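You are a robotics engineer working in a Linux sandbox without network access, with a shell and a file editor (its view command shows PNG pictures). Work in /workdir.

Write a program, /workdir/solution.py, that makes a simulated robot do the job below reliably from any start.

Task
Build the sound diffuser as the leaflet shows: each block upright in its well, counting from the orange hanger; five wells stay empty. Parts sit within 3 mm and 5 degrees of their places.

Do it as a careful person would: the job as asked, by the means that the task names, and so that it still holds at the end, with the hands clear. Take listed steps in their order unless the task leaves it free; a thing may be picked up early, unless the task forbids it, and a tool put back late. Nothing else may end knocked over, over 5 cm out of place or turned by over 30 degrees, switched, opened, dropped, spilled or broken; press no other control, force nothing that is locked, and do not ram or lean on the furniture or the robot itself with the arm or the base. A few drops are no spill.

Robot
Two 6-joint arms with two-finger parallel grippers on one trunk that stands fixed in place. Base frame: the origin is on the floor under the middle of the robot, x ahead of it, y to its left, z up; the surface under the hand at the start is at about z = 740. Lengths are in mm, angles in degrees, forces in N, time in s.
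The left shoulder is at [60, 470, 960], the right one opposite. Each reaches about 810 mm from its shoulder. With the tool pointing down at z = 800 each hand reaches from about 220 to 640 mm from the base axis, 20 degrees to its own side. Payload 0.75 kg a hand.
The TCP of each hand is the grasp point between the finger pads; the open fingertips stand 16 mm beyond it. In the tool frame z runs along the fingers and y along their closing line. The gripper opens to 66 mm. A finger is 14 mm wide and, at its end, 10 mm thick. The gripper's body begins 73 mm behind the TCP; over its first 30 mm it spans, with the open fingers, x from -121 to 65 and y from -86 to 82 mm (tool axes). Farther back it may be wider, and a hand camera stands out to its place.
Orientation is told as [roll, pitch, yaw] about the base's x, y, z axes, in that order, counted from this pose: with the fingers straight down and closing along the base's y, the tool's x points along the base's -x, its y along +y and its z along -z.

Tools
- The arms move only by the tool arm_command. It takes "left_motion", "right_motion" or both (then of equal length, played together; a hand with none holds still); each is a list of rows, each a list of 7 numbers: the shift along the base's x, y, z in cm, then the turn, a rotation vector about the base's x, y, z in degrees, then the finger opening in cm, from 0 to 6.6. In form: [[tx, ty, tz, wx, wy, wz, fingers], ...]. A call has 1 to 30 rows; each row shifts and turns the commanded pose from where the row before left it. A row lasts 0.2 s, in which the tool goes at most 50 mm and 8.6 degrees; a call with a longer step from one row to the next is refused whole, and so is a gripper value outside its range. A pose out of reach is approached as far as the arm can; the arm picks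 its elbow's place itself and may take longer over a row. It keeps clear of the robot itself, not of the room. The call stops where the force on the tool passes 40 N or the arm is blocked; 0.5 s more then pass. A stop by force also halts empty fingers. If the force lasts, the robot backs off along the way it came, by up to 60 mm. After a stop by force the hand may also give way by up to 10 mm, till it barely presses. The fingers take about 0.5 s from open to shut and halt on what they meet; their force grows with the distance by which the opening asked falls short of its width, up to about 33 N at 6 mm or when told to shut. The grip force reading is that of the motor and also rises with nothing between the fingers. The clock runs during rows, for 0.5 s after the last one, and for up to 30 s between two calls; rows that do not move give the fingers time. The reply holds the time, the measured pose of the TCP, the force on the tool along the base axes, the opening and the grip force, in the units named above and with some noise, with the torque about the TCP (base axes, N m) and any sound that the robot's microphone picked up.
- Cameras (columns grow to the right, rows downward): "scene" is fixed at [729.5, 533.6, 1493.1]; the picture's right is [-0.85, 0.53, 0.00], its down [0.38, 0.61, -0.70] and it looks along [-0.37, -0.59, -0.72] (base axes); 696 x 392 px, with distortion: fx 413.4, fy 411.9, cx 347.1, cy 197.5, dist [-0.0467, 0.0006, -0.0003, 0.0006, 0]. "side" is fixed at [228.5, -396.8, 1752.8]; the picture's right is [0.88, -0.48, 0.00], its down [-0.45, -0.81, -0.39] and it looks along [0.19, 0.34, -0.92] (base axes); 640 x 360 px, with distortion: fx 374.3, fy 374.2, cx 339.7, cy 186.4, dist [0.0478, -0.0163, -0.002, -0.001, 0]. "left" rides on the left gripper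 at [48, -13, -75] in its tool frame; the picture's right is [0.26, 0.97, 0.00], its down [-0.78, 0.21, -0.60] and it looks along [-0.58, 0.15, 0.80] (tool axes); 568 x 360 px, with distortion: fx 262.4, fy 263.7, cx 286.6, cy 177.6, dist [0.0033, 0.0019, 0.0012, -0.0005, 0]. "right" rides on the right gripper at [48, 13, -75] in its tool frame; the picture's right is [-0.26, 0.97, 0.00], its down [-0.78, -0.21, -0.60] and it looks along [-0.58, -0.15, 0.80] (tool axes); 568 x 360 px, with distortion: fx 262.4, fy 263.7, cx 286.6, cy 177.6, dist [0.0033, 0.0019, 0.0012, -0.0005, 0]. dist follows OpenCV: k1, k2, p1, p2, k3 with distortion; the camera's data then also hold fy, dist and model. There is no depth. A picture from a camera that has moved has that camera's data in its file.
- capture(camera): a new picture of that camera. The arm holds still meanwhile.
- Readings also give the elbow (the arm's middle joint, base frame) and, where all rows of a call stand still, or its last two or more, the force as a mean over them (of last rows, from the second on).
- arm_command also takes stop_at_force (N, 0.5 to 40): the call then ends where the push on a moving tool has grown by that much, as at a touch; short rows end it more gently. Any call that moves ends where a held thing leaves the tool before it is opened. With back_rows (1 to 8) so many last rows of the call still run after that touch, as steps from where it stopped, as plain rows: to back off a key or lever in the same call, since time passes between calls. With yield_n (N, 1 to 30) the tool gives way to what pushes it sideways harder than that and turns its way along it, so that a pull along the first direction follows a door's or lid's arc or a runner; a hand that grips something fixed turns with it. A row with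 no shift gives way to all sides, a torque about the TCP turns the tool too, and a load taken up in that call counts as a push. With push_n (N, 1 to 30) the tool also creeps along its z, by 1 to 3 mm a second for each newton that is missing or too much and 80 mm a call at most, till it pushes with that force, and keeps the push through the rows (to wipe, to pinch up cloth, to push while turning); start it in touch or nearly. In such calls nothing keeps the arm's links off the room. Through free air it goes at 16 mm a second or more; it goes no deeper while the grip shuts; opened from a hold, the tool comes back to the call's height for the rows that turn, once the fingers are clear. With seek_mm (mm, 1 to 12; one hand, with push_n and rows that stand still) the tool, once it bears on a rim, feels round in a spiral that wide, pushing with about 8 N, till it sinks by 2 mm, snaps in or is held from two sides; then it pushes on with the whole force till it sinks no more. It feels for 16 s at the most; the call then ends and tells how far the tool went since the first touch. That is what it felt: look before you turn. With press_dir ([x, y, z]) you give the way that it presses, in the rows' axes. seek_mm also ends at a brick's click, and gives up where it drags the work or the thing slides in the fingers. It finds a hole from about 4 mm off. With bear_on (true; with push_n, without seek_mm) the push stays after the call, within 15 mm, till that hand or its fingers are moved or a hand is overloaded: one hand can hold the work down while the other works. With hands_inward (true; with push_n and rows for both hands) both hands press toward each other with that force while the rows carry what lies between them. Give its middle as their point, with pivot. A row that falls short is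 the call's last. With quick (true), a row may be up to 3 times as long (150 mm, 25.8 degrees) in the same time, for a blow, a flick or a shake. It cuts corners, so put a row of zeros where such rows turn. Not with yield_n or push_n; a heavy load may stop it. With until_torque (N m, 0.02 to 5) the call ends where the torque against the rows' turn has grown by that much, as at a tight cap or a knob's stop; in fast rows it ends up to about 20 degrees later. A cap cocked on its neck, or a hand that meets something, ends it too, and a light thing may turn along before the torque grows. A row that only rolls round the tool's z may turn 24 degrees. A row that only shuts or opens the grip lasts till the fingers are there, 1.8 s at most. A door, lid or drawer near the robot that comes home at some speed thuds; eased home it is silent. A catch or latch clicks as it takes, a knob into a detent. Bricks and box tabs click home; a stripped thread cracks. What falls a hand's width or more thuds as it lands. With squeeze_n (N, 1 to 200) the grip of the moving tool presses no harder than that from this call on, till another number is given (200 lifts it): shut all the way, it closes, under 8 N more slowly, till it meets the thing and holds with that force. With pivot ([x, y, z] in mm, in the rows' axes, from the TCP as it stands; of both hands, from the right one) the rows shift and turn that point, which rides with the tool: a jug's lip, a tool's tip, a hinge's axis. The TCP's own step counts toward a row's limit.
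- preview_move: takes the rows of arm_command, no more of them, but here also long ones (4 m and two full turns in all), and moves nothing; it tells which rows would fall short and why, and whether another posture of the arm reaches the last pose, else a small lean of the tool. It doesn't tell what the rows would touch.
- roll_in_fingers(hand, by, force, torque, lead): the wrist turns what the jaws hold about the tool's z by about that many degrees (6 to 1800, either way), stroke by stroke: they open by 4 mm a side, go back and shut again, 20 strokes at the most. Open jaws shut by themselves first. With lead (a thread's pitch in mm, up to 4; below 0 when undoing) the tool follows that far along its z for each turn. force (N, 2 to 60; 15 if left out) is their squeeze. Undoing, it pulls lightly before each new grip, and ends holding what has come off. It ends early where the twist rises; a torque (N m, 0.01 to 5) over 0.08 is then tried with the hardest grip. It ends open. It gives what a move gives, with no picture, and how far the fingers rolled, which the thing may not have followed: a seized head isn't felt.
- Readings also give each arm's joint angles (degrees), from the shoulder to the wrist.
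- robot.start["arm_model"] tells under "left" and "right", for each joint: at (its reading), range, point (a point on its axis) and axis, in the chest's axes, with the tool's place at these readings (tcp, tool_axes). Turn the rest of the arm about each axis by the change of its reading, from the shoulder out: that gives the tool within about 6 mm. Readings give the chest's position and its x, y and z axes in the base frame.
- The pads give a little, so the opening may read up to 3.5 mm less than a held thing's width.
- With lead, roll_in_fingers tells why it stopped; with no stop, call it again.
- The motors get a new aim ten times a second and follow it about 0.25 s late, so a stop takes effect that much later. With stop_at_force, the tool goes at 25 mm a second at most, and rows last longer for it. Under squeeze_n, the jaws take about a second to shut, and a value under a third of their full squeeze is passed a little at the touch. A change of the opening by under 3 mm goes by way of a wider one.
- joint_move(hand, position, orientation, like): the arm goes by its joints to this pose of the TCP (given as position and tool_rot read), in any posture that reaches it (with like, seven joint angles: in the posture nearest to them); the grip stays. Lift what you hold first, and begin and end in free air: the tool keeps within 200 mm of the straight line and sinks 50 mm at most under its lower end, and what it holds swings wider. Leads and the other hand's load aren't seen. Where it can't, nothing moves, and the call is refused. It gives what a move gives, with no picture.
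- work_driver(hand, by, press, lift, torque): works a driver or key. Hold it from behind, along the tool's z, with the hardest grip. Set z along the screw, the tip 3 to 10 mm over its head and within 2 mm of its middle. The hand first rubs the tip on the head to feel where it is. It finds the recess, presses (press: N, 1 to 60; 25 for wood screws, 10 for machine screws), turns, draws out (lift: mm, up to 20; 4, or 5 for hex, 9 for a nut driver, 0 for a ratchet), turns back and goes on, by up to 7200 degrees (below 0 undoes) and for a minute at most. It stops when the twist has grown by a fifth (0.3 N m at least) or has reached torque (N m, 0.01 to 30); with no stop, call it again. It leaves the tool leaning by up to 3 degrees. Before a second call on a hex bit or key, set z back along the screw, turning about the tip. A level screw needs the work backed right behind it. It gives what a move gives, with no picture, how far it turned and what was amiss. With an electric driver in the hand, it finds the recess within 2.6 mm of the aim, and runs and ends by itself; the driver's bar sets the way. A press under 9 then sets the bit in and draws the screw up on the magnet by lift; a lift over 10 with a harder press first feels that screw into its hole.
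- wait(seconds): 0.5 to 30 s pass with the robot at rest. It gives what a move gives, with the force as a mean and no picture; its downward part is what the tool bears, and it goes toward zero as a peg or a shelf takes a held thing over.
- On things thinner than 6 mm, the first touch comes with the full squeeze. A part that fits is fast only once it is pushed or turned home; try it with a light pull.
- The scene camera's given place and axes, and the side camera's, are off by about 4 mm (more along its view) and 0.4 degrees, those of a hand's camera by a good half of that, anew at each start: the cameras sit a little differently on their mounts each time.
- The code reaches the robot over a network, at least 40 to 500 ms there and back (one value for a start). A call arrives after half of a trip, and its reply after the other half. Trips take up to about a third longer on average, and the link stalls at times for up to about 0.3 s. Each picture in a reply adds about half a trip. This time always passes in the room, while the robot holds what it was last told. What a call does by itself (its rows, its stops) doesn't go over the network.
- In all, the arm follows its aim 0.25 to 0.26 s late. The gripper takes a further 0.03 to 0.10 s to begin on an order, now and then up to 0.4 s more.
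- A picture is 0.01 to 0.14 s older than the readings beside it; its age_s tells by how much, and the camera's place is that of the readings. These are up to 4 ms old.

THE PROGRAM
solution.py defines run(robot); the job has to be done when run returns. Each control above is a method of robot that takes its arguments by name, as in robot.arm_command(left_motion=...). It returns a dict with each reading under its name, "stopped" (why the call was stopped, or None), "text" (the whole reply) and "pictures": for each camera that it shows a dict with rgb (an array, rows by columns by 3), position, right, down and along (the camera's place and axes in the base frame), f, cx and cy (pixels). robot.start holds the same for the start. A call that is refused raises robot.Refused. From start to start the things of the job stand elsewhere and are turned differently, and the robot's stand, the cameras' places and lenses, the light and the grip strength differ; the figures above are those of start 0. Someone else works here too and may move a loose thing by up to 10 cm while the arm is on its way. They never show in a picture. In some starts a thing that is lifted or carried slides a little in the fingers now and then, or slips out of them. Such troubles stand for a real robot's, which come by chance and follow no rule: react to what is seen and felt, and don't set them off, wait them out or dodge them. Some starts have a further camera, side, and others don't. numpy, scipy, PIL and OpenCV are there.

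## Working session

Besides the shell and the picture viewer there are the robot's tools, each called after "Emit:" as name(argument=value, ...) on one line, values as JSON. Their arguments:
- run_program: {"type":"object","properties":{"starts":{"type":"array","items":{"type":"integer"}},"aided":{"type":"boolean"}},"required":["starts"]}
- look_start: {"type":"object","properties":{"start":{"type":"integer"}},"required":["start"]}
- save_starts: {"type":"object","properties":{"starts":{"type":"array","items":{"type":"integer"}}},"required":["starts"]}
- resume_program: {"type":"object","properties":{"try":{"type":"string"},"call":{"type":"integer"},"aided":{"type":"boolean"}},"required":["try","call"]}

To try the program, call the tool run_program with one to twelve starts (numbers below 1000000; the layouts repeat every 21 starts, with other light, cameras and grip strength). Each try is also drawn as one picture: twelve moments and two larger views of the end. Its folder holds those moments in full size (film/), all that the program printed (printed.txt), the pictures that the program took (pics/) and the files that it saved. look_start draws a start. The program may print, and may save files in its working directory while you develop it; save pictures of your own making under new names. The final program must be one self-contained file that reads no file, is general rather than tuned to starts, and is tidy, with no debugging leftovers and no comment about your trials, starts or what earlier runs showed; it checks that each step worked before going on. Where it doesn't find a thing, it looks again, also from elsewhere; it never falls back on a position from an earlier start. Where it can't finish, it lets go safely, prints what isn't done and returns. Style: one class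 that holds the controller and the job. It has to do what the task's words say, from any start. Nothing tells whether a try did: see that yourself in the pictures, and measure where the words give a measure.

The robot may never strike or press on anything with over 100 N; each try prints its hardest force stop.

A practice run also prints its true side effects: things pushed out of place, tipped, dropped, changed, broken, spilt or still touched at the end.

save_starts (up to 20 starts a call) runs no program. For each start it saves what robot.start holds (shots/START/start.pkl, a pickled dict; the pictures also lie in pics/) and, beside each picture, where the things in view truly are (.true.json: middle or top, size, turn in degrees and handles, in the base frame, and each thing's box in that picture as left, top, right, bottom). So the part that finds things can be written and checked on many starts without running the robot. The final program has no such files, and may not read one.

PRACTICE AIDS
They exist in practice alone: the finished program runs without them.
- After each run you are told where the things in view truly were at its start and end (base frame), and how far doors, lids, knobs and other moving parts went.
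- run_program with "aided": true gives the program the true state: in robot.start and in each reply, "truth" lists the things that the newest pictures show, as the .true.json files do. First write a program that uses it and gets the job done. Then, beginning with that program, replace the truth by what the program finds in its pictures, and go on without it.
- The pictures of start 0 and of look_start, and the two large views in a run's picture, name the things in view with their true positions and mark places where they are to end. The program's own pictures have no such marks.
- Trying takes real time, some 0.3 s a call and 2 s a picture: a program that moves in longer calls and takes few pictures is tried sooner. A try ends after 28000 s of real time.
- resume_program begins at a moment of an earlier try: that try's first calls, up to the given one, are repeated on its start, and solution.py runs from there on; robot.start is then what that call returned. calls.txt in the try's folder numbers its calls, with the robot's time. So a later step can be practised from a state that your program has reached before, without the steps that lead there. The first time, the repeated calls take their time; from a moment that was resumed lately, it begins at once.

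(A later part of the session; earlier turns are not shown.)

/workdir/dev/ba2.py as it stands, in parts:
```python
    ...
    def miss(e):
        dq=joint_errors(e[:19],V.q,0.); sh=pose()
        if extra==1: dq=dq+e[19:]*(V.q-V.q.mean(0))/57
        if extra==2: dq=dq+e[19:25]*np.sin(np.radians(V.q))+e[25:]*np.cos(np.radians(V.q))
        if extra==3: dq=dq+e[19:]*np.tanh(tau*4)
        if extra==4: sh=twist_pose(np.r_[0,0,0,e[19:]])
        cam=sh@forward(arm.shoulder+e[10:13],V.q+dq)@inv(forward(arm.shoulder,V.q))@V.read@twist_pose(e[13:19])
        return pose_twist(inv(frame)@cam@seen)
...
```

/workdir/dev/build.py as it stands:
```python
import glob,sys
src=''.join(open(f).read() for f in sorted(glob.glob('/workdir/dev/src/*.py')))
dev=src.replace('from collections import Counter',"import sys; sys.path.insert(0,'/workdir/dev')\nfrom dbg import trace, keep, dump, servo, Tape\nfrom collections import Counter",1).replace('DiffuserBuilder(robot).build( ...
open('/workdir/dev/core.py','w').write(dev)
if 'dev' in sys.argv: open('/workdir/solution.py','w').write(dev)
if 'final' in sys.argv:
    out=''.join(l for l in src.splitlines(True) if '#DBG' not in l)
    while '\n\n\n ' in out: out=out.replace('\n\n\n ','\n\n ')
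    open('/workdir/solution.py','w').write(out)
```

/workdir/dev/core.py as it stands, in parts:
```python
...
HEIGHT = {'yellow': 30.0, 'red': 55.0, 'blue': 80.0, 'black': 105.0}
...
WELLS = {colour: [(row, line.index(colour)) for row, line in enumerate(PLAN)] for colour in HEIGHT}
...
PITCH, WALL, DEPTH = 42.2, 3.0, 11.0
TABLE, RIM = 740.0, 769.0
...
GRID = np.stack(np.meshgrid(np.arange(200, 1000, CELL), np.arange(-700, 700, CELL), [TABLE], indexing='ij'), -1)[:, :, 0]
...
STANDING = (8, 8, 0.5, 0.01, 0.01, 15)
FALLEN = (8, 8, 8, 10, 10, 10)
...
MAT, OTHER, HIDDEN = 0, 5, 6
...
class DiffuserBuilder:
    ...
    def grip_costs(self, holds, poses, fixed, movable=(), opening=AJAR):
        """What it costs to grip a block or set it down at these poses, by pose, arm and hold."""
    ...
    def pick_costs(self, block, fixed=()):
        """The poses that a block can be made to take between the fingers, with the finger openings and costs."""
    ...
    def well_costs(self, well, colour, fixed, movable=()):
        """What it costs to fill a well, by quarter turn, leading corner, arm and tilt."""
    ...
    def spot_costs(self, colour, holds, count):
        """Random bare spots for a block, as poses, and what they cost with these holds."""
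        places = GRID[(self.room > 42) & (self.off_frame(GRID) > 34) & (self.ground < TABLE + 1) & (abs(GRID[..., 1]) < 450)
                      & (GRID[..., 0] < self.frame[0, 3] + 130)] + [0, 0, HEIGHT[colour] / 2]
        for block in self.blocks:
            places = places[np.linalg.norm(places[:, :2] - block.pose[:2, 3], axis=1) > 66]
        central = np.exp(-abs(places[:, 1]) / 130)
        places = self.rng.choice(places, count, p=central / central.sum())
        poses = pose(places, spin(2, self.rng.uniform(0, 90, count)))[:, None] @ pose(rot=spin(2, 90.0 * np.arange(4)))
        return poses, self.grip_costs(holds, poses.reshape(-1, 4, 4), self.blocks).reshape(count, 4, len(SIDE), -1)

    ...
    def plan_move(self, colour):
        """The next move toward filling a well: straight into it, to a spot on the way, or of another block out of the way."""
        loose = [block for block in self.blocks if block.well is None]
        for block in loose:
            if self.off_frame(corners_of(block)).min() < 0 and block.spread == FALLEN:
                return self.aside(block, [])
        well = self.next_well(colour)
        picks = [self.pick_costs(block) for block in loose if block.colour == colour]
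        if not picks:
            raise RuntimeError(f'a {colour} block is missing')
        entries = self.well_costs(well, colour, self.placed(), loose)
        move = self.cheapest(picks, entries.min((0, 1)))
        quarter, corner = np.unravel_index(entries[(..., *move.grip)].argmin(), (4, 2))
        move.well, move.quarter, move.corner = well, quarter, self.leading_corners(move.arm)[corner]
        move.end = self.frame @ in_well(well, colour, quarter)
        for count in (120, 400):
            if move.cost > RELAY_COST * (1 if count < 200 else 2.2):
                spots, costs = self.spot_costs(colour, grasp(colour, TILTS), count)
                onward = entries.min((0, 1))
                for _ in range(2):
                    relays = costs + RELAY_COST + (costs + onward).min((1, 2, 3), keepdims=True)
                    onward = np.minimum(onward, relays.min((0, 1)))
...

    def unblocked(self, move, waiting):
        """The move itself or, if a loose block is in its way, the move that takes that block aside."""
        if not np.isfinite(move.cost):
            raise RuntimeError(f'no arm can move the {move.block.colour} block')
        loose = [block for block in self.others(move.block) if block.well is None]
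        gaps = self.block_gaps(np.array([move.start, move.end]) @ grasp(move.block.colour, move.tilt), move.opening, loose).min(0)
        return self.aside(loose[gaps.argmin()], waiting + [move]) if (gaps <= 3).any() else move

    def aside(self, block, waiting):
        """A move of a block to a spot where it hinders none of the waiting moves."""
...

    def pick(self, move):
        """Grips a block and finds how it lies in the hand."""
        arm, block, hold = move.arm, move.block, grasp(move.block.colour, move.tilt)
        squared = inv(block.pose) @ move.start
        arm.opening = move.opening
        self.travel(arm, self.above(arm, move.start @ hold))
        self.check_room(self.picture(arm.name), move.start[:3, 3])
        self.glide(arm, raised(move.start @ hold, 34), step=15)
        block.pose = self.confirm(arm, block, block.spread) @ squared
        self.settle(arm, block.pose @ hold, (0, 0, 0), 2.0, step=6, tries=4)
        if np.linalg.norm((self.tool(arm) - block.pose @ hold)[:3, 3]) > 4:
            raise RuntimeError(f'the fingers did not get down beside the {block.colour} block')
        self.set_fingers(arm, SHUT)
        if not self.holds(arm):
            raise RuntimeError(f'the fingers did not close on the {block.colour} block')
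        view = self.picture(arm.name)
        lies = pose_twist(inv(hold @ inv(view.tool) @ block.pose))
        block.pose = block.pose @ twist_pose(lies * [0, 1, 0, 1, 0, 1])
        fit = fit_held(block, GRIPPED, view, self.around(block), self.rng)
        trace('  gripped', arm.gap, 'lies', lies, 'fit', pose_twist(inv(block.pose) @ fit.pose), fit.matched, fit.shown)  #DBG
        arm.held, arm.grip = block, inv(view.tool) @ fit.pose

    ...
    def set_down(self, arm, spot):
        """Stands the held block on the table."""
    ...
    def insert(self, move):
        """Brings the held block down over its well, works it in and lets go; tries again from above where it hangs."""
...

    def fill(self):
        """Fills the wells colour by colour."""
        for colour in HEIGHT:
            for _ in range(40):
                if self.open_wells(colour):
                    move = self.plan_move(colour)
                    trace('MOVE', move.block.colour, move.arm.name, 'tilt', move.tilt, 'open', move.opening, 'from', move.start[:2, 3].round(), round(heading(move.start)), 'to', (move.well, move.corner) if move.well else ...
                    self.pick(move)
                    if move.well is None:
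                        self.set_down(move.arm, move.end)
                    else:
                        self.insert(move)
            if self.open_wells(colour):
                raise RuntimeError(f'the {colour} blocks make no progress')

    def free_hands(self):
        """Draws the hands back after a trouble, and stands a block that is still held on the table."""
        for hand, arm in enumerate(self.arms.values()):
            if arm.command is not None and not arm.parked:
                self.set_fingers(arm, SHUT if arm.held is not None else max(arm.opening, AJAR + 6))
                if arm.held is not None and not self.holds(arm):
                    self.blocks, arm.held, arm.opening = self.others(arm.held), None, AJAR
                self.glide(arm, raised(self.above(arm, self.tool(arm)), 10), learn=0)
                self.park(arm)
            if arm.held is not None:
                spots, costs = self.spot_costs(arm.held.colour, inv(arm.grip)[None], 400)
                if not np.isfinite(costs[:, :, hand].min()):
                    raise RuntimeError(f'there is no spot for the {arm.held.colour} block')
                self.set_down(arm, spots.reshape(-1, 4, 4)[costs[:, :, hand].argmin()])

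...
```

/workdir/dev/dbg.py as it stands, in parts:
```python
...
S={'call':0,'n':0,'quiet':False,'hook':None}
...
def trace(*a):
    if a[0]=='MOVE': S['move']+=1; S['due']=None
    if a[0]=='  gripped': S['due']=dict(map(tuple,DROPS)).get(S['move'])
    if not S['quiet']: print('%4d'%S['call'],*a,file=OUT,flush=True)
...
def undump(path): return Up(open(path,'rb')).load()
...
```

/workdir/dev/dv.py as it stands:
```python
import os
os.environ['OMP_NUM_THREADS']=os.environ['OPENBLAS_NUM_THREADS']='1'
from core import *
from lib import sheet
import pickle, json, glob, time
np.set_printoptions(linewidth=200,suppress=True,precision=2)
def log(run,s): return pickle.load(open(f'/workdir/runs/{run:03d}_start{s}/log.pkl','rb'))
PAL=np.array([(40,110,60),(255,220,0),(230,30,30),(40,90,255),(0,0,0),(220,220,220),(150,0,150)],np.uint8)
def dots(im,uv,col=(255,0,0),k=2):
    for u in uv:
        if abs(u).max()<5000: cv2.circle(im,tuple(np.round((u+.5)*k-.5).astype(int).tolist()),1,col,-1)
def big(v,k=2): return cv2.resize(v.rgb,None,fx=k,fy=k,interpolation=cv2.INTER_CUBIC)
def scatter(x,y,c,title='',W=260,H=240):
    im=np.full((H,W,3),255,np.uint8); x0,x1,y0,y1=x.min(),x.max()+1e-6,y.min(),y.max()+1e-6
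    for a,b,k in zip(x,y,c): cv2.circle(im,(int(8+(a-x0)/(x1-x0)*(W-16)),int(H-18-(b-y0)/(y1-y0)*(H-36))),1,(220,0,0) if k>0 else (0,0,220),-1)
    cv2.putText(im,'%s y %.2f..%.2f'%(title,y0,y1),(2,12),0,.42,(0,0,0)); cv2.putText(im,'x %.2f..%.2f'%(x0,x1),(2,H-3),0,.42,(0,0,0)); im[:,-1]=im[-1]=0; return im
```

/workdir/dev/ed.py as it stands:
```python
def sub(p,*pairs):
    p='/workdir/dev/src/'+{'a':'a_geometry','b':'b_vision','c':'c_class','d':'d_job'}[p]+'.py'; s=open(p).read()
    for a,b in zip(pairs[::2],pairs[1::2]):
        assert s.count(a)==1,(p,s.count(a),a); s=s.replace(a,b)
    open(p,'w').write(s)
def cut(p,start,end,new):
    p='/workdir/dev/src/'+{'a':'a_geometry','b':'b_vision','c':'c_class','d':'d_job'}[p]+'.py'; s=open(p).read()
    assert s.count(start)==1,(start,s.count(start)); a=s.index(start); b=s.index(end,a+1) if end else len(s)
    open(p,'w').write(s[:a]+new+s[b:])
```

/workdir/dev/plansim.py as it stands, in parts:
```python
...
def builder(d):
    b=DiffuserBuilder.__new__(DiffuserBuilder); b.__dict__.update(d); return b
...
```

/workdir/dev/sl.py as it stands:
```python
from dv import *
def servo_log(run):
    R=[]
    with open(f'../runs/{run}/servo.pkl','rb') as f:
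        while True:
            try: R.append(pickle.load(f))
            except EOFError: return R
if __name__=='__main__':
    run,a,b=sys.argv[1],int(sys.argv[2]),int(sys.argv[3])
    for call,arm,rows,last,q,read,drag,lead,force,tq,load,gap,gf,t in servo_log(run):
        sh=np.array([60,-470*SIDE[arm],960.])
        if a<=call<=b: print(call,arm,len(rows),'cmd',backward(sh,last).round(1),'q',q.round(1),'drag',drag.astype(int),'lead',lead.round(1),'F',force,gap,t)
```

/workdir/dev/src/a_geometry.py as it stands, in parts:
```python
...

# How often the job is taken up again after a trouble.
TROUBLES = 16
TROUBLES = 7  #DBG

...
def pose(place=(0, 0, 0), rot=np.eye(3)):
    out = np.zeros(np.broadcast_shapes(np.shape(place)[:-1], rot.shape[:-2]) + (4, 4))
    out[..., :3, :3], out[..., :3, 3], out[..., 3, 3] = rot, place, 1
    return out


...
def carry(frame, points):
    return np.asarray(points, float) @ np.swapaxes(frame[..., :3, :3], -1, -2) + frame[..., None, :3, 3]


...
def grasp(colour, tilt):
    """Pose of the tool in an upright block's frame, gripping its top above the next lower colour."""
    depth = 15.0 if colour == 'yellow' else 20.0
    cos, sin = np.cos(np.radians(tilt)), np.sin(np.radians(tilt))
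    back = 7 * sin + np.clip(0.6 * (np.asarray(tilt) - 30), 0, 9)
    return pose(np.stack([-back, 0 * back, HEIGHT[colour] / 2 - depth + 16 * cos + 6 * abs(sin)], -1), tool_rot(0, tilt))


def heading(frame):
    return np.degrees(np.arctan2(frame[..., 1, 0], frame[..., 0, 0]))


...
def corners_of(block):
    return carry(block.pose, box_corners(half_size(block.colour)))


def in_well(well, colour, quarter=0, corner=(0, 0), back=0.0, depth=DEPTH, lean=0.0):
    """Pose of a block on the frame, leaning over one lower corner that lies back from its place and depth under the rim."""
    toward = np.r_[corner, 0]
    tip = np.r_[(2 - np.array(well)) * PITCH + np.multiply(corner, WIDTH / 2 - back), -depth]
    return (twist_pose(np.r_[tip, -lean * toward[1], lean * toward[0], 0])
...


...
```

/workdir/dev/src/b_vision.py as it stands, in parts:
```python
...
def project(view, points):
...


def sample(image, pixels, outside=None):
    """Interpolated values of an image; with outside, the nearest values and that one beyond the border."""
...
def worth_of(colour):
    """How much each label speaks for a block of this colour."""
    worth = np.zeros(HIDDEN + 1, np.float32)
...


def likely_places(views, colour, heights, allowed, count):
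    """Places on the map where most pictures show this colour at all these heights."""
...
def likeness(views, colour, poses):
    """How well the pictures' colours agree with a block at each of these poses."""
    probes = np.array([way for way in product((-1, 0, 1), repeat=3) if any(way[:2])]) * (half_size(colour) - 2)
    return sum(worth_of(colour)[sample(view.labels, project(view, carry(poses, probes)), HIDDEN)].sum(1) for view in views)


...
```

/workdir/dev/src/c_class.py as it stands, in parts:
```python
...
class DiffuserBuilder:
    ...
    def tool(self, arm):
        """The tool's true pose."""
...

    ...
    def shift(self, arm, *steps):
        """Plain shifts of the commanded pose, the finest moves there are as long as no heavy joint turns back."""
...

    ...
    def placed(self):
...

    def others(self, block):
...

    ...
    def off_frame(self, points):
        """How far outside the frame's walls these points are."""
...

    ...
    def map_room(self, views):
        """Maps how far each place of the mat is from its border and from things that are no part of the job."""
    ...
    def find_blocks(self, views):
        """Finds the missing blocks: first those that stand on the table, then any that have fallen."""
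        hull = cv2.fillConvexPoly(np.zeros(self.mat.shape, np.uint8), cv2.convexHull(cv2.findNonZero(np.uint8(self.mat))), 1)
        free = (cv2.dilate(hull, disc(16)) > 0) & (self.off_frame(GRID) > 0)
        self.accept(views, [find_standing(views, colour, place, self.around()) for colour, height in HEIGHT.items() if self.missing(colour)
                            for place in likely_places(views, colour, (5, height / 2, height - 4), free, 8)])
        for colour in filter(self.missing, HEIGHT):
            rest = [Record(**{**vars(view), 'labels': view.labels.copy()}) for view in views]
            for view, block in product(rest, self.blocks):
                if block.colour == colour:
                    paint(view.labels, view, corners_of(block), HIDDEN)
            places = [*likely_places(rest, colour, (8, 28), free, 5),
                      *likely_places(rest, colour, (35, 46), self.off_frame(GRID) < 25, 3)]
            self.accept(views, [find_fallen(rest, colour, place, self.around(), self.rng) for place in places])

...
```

```bash
cd /workdir/dev; python - <<'E'
from sl import *
for call,arm,rows,last,q,read,drag,lead,force,tq,load,gap,gf,t in servo_log('021_start23'):
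    if 267<=call<=272: print(call,arm,len(rows),'read',read[:3,3].round(),'gap',gap,'gf',gf,'t',t,'rows z',rows[:,2].round(1))
E
grep -h "MOVE.*tilt \(4[5-9]\|[5-7][0-9]\)" ../runs/021_*/out.txt | wc -l
for d in ../runs/021_*; do grep -h "MOVE\|gripped" $d/out.txt | paste - - | awk '$6>=45' | sed 's/from.*gripped//' | cut -c1-150; done; cat /workdir/runs/021_start23/printed.txt
```

```text
267 left 9 read [631.  37. 770.] gap 58.8 gf 0.1 t 641.4 rows z [-0.5 -0.3 -0.5  0.  -0.6 -0.6 -0.5 -0.3 -0.1]
268 left 4 read [632.  36. 770.] gap 37.1 gf 26.1 t 643.5 rows z [0. 0. 0. 0.]
270 left 10 read [635.  34. 901.] gap 27.9 gf 0.0 t 647.5 rows z [1.8 1.  1.6 2.  2.2 2.8 2.  1.6 1.  0.3]
271 left 4 read [635.  34. 900.] gap 27.9 gf 0.0 t 649.2 rows z [0. 0. 0. 0.]
272 left 3 read [638.  32. 917.] gap 54.0 gf 0.0 t 650.8 rows z [3.8 0.5 0.3]
29
 241 MOVE blue right tilt 55.0 open 54.0  37.3 lies [ 0.6 -1.8  2.9 -0.4 -0.1 -0.1] fit [ 0.7  0.1 -0.   0.3 -0.5  0. ] 56 57
 259 MOVE yellow left tilt 52.5 open 59.0  37.1 lies [ 1.9  1.5  3.5  0.1 -0.4  0.2] fit [ 2.1 -0.5  0.7 -0.1 -0.   0.1] 27 52
 330 MOVE yellow left tilt 45.0 open 59.0  37.3 lies [ 2.4 -1.5  1.5 -0.2 -0.1  0.1] fit [ 1.7  0.6 -1.2  0.  -0.6 -0.2] 44 52
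 596 MOVE blue right tilt 45.0 open 64.0  37.1 lies [ 1.2 -0.6  0.9 -0.2 -0.4 -0. ] fit [-4.1 -0.1 -0.7  0.2 -1.2  0. ] 52 55
 251 MOVE yellow left tilt 45.0 open 64.0  36.9 lies [ 0.4 -1.8  1.4 -0.   0.  -0.5] fit [-1.4  0.1  0.8  0.1  0.7 -0. ] 30 50
 396 MOVE red right tilt 50.0 open 59.0  36.9 lies [-0.6  1.9  1.5  0.1 -0.5  0.2] fit [-0.9 -0.8 -0.2 -0.2 -0.6  0.1] 52 61
 579 MOVE blue left tilt 45.0 open 54.0  37.0 lies [ 2.4 -0.2  2.8 -0.2 -0.5  0.1] fit [ 1.4  0.1 -0.8  0.3 -0.5 -0. ] 58 59
 790 MOVE black right tilt 50.0 open 54.0  37.3 lies [ 0.5 -1.6  0.3 -0.7  0.1  0.1] fit [ 1.3  0.  -0.5  0.3 -0.6  0. ] 55 59
 156 MOVE yellow left tilt 45.0 open 59.0  37.1 lies [ 1.7 -1.9  2.3  0.2 -0.2 -0.5] fit [ 3.7  0.9 -0.8 -0.1 -0.4  0.3] 44 54
 560 MOVE blue left tilt 52.5 open 59.0  37.1 lies [-0.2 -0.8  1.2  0.2 -0.1 -0.3] fit [-0.6  0.7 -0.4 -0.1 -0.5  0.1] 54 58
 589 MOVE black right tilt 45.0 open 54.0  37.0 lies [-0.1 -0.3 -1.2 -0.1  0.1  0.1] fit [ 1.5  0.1 -1.  -0.  -0.6 -0.3] 60 60
 211 MOVE yellow right tilt 45.0 open 54.0  37.2 lies [ 0.7  0.7  1.9  0.  -0.1  0. ] fit [ 1.4  0.4 -0.   0.  -0.3  0.2] 43 53
 412 MOVE blue right tilt 50.0 open 54.0  37.0 lies [ 0.1  0.8  1.4  0.5 -0.3 -0.2] fit [ 1.   0.2  0.3 -0.3 -0.3 -0.2] 57 59
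 438 MOVE blue left tilt 45.0 open 54.0  37.0 lies [ 1.   0.8  2.2  0.  -0.3  0.1] fit [-0.  -0.3  0.4  0.  -0.5  0.2] 55 59
 710 MOVE black right tilt 50.0 open 54.0  37.1 lies [-0.2 -1.3 -1.3  0.1 -0.1  0. ] fit [ 2.2  0.5 -0.5 -0.  -0.3 -0.2] 61 61
 137 MOVE red right tilt 55.0 open 59.0  37.1 lies [ 0.1 -1.3  1.3 -0.5  0.1  0. ] fit [ 0.5  0.6 -0.6 -0.  -0.2  0. ] 35 39
 158 MOVE yellow right tilt 45.0 open 64.0  36.9 lies [-0.9 -0.2 -1.3 -0.   0.3 -0.2] fit [ 2.7 -0.5 -0.5 -0.  -0.2 -0. ] 47 51
 551 MOVE blue right tilt 45.0 open 64.0  37.1 lies [-0.5  0.6  1.5  0.1 -0.3  0.1] fit [ 1.3  0.7  0.4 -0.1 -2.5  0.1] 57 58
 703 MOVE black right tilt 52.5 open 54.0  37.2 lies [-1.1 -1.3 -1.5 -0.2 -0.  -0.2] fit [-2.3  1.3 -0.6  0.3  0.5 -0. ] 58 58
 147 MOVE yellow right tilt 45.0 open 64.0  37.5 lies [-0.2  1.1  1.4  0.4 -0.2 -0.2] fit [ 1.   0.4 -0.4 -0.1 -0.6  0.7] 46 53
 235 MOVE yellow left tilt 45.0 open 59.0  37.4 lies [ 0.7 -2.8  3.5 -0.2 -0.4 -0.3] fit [ 2.8  0.4 -1.2  0.1 -0.9  0.2] 46 54
 453 MOVE blue left tilt 45.0 open 54.0  37.3 lies [-0.6  0.   0.7  0.1 -0.1 -0. ] fit [ 1.2  0.  -0.8  0.  -0.5  0.1] 61 63
 426 MOVE blue right tilt 45.0 open 54.0  37.0 lies [ 0.2  0.6 -0.3  0.1 -0.   0.1] fit [ 1.6 -0.3 -0.4 -0.2 -0.5 -0.1] 58 60
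 698 MOVE black left tilt 55.0 open 54.0  37.0 lies [ 1.   1.2 -0.2 -0.5 -0.2  0.5] fit [ 0.9 -0.5  1.3  0.2  0.   0. ] 36 38
Trouble: the left arm fell short: stopped in row 10 (left hand): the held thing left the tool; the commanded pose is now the measured one.
The diffuser is complete.
```

```bash
cd /workdir/dev
python - <<'E'
from ed import *
sub('d','''    def pick(self, move):
        """Grips a block and finds how it lies in the hand."""
        arm, block, hold = move.arm, move.block, grasp(move.block.colour, move.tilt)
''','''    def firm_hold(self, move):
        """The planned hold or, on the way to the table, a deeper one if there is room and reach for it."""
        depths = np.arange(0, 7 if move.well is None else 1, 2)
        holds = grasp(move.block.colour, move.tilt) @ pose(np.outer(depths, (0, 0, 1)))
        costs = self.grip_costs(holds, np.array([move.start, move.end]), self.others(move.block), opening=move.opening)
        trace('  hold', depths[(costs[:, move.grip[0]].sum(0) - 0.12 * depths).argmin()], 10 * costs[:, move.grip[0]].sum(0))  #DBG
        return holds[(costs[:, move.grip[0]].sum(0) - 0.12 * depths).argmin()]

    def pick(self, move):
        """Grips a block and finds how it lies in the hand."""
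        arm, block, hold = move.arm, move.block, self.firm_hold(move)
''','''        if np.linalg.norm((self.tool(arm) - block.pose @ hold)[:3, 3]) > 4:
            raise RuntimeError(f'the fingers did not get down beside the {block.colour} block')
''','''        miss = (self.tool(arm) - block.pose @ hold)[:3, 3]
        if np.linalg.norm(miss) > 4:
            raise RuntimeError(f'the fingers did not get down beside the {block.colour} block')
        if miss[2] > 1.5:
            self.shift(arm, (0, 0, -miss[2]))
''')
E
python build.py
cat > ww.py <<'E'
from pv import *
import dbg,copy; dbg.S['quiet']=True
d,V=undump(sorted(glob.glob('../runs/021_start22/survey_*.pkl'))[0])
def state(n):
    b=builder(copy.deepcopy(d))
    for c in HEIGHT:
        for k,w in zip([k for k in b.blocks if k.colour==c],WELLS[c]):
            if n>0: k.well=w; k.pose=b.frame@in_well(w,c); n-=1
    b.map_room(V); return b
for n in (2,7,12,17):
    out=[]
    for w in product(range(5),range(5)):
        b=state(n)
        k=next(k for k in b.blocks if k.well is None)
        if w in [p.well for p in b.placed()] or w in WELLS[k.colour]: continue
        k.pose=b.frame@in_well(w,k.colour); k.spread=FALLEN
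        try: m=b.plan_move(k.colour); out.append('%d%d:%s%d'%(*w,m.arm.name[0],m.tilt))
        except RuntimeError as e: out.append('%d%d:FAIL'%w)
    print(n,k.colour,*out,flush=True)
E
cat pv.py; python ww.py
```

```text
from plansim import *
def draw(b,k=2):
    im=np.zeros(GRID.shape[:2]+(3,),np.uint8); im[b.mat]=(40,110,60); im[...,0]+=np.uint8((b.ground-TABLE)*.7)
    im=cv2.resize(im,None,fx=k,fy=k,interpolation=0)
    def px(p): return np.round(((p[:,:2]-GRID[0,0,:2])/CELL*k+k/2)[:,::-1]).astype(np.int32)
    cv2.polylines(im,[cv2.convexHull(px(carry(b.frame,box_corners(FRAME_HALVES[0]))))],True,(255,255,255))
    for q in b.blocks: cv2.fillConvexPoly(im,cv2.convexHull(px(corners_of(q))),PAL[LABEL[q.colour]].tolist() if q.colour!='black' else (130,130,130))
    return im[::-1,::-1].copy()
2 black 00:l25 01:l35 02:l45 12:r40 13:r35 14:r25 21:l15 22:r35 23:r25 24:r15 30:l0 31:l10 32:r25 33:r15 40:l0 41:l0 43:r10 44:r0
7 black 00:l25 01:l35 12:r40 13:r35 21:l15 22:r30 24:r15 30:l0 31:l10 33:r15 40:l0 43:r10 44:r0
12 black 01:l35 13:r35 22:l25 24:r15 30:l0 31:l10 43:r10 44:r0
17 black 01:l35 13:r35 22:l25 30:l0 44:r0
```

```bash
cd /workdir/dev
cat > ww.py <<'E'
from pv import *
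import dbg,copy; dbg.S['quiet']=True
d,V=undump(sorted(glob.glob('../runs/021_start22/survey_*.pkl'))[0])
def state(n):
    b=builder(copy.deepcopy(d))
    for c in HEIGHT:
        for k,w in zip([k for k in b.blocks if k.colour==c],[WELLS[c][i] for i in (0,3,1,2,4)]):
            if n>0: k.well=w; k.pose=b.frame@in_well(w,c); n-=1
    b.map_room(V); return b
rng=np.random.default_rng(0)
for n,c in ((2,'yellow'),(4,'yellow'),(7,'red'),(9,'red'),(13,'blue'),(18,'black')):
    out=[]; b0=state(n)
    for w in product(range(5),range(5)):
        if w in [p.well for p in b0.placed()]: continue
        s=''
        for corner in ((0,0),(1,0),(-1,0),(0,1),(0,-1)):
            b=copy.deepcopy(b0); k=next(k for k in b.blocks if k.well is None and k.colour==c)
            k.pose=b.frame@in_well(w,c,0,corner,4*abs(sum(corner)),9,14); k.spread=FALLEN
            try: m=b.plan_move(c); s+=m.arm.name[0]
            except RuntimeError as e: s+='X'
        out.append('%d%d:'%w+s)
    print(n,c,*out,flush=True)
E
time python ww.py
```

```text
2 yellow 00:lllll 01:lllll 02:llllr 03:rrXlr 10:lllll 11:llllr 12:rlrlr 13:rrrlr 14:rrrXr 20:lllll 21:llllr 22:rlrXX 23:rrrrr 24:rrrrr 30:lllll 31:lXXlr 33:rXXrr 34:rrrrr 40:llllr 41:rlrlr 42:rrrXX 43:rrrrr 44:rrrrr
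Still running in the background as job /tmp/bash_jobs.1000/a511ca67bb11 (pid 2270).
```

```bash
kill -- -$(cat /tmp/bash_jobs.1000/a511ca67bb11/pid); cat /tmp/bash_jobs.1000/a511ca67bb11/stdout; cd /workdir/dev
python - <<'E'
from ed import *
sub('d','''            if self.off_frame(corners_of(block)).min() < 0 and block.spread == FALLEN:
                return self.aside(block, [])
''','''            if self.off_frame(corners_of(block)).min() < 0 and block.spread == FALLEN:
                return self.aside(block if self.can_pick(block) else self.hindrance(block.pose), [])
''','''        entries = self.well_costs(well, colour, self.placed(), loose)
''','''        entries = self.well_costs(well, colour, self.placed(), loose)
        if np.isinf(entries.min()) and np.isfinite(self.well_costs(well, colour, []).min()):
            return self.aside(self.hindrance(self.frame @ in_well(well, colour)), [])
''','''    def unblocked(self''','''    def can_pick(self, block):
        return np.isfinite(self.pick_costs(block).costs.min())

    def hindrance(self, target):
        """Gives up the block in the frame that most likely keeps the fingers from a pose, so that it is taken out again."""
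        for block in sorted(self.placed(), key=lambda block: np.linalg.norm((block.pose - target)[:2, 3]) - HEIGHT[block.colour]):
            if self.can_pick(block):
                block.well = None
                return block
        raise RuntimeError('the fingers have no room in the frame')

    def unblocked(self''')
cut('d','    def fill(self)','    def free_hands','''    def fill(self):
        """Fills the wells colour by colour."""
        for _ in range(MOVES):
            colour = next(filter(self.open_wells, HEIGHT), None)
            if colour is None:
                return
            move = self.plan_move(colour)
            trace('MOVE', move.block.colour, move.arm.name, 'tilt', move.tilt, 'open', move.opening, 'from', move.start[:2, 3].round(), round(heading(move.start)), 'to', (move.well, move.corner) if move.well else move.end[:2, 3].round(), round(heading(move.end)), 'cost %.1f' % move.cost)  #DBG
            self.pick(move)
            if move.well is None:
                self.set_down(move.arm, move.end)
            else:
                self.insert(move)
        raise RuntimeError('the moves make no progress')

''')
sub('a','''# How often the job is taken up again after a trouble.
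TROUBLES = 16
TROUBLES = 7  #DBG''','''# How often the job is taken up again after a trouble, and how many moves it may take each time.
TROUBLES, MOVES = 16, 60
TROUBLES = 7  #DBG''')
E
python build.py
cat > ww.py <<'E'
from pv import *
import dbg,copy; dbg.S['quiet']=True
d,V=undump(sorted(glob.glob('../runs/021_start22/survey_*.pkl'))[0])
def state(n):
    b=builder(copy.deepcopy(d))
    for c in HEIGHT:
        for k,w in zip([k for k in b.blocks if k.colour==c],[WELLS[c][i] for i in (0,3,1,2,4)]):
            if n>0: k.well=w; k.pose=b.frame@in_well(w,c); n-=1
    b.map_room(V); return b
def sim(b,most=12):
    for _ in range(most):
        c=next(filter(b.open_wells,HEIGHT),None)
        if c is None: print('DONE',end=''); break
        t=time.process_time()
        try: m=b.plan_move(c)
        except RuntimeError as e: print('FAIL',e,end=''); break
        print('%s%s>%s(%.0fs)'%(m.block.colour,'*'*int(b.off_frame(m.start[:3,3])<0),m.well or 'T',time.process_time()-t),end=' ',flush=True)
        m.block.pose=m.end; m.block.well=m.well; m.block.spread=STANDING
    print()
if sys.argv[1]=='a':
  for w,corner in (((0,3),(-1,0)),((1,4),(0,1)),((2,2),(0,1)),((3,1),(1,0)),((3,3),(-1,0))):
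    b=state(2); k=next(k for k in b.blocks if k.well is None and k.colour=='yellow')
    k.pose=b.frame@in_well(w,'yellow',0,corner,4,9,14); k.spread=FALLEN; sim(b,4)
else:
  for c,w in (('yellow',(2,3)),('red',(2,1)),('blue',(1,2))):
    b=state(20); k=next(k for k in b.blocks if k.well==w); k.well=None; k.pose=pose((400,-230,TABLE+HEIGHT[c]/2)); sim(b,24)
E
(timeout 550 python ww.py a > o1.txt 2>&1 &); timeout 550 python ww.py b; cat o1.txt
```

```text
2 yellow 00:lllll 01:lllll 02:llllr 03:rrXlr 10:lllll 11:llllr 12:rlrlr 13:rrrlr 14:rrrXr 20:lllll 21:llllr 22:rlrXX 23:rrrrr 24:rrrrr 30:lllll 31:lXXlr 33:rXXrr 34:rrrrr 40:llllr 41:rlrlr 42:rrrXX 43:rrrrr 44:rrrrr
4 yellow 00:llllX 01:lllll 02:llllr 03:rrXrr 11:lXXlr 12:llllr 13:rrrXX 14:rrrXr 20:llllX 21:lllll 22:XXXXX 24:rXXrr 30:lllll 31:lXXlr 33:XXXXX 34:rrrrr 40:llllr 41:rlrlr 42:rrrXX 43:rrrrr 44:rrrrr
black*>T(4s) blue*>T(4s) black*>T(4s) blue*>T(5s) yellow>(2, 3)(0s) blue>(1, 2)(0s) blue>(2, 4)(0s) black>(0, 3)(0s) black>(3, 4)(0s) DONE
black*>T(4s) red>T(7s) red>T(2s) red>(2, 1)(0s) black>(2, 0)(0s) DONE
blue>T(1s) blue>(1, 2)(0s) DONE
yellow*>T(3s) yellow*>T(2s) yellow>(0, 4)(1s) yellow>(2, 3)(1s) 
red>T(5s) yellow*>T(6s) yellow*>T(3s) yellow>(0, 4)(1s) 
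yellow*>T(3s) yellow*>T(2s) yellow>(2, 3)(1s) yellow>(1, 0)(1s) 
```

```bash
cd /workdir/dev; cat o1.txt
python - <<'E'
from ed import *
sub('c','''            places = [*likely_places(rest, colour, (8, 28), free, 5),
                      *likely_places(rest, colour, (35, 46), self.off_frame(GRID) < 25, 3)]
''','''            places = list(likely_places(rest, colour, (8, 28), free, 5))
            for top in {RIM, *(RIM - DEPTH + HEIGHT[block.colour] for block in self.placed())}:
                places += likely_places(rest, colour, (top - TABLE + 6, top - TABLE + 17), self.off_frame(GRID) < 25, 3)
''')
sub('b','''    return sum(worth_of(colour)[sample(view.labels, project(view, carry(poses, probes)), HIDDEN)].sum(1) for view in views)
''','''    points = carry(poses, probes)
    return sum((worth_of(colour)[sample(view.labels, project(view, points), HIDDEN)].sum(1) for view in views), np.zeros(len(poses)))
''')
sub('d','''        central = np.exp(''','''        if not len(places):
            raise RuntimeError('the table has no bare spot')
        central = np.exp(''')
E
python build.py dev; python -c "import core"; rm -rf ../runs/021_start{25,26,27,28,30}/views ../runs/015*/views
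```

```text
yellow*>T(3s) yellow*>T(2s) yellow>(0, 4)(1s) yellow>(2, 3)(1s) 
red>T(5s) yellow*>T(6s) yellow*>T(3s) yellow>(0, 4)(1s) 
yellow*>T(3s) yellow*>T(2s) yellow>(2, 3)(1s) yellow>(1, 0)(1s) 
yellow*>T(3s) yellow*>T(2s) yellow>(2, 3)(2s) yellow>(1, 0)(1s) 
yellow*>T(3s) yellow*>T(2s) yellow>(2, 3)(1s) yellow>(1, 0)(1s) 
```

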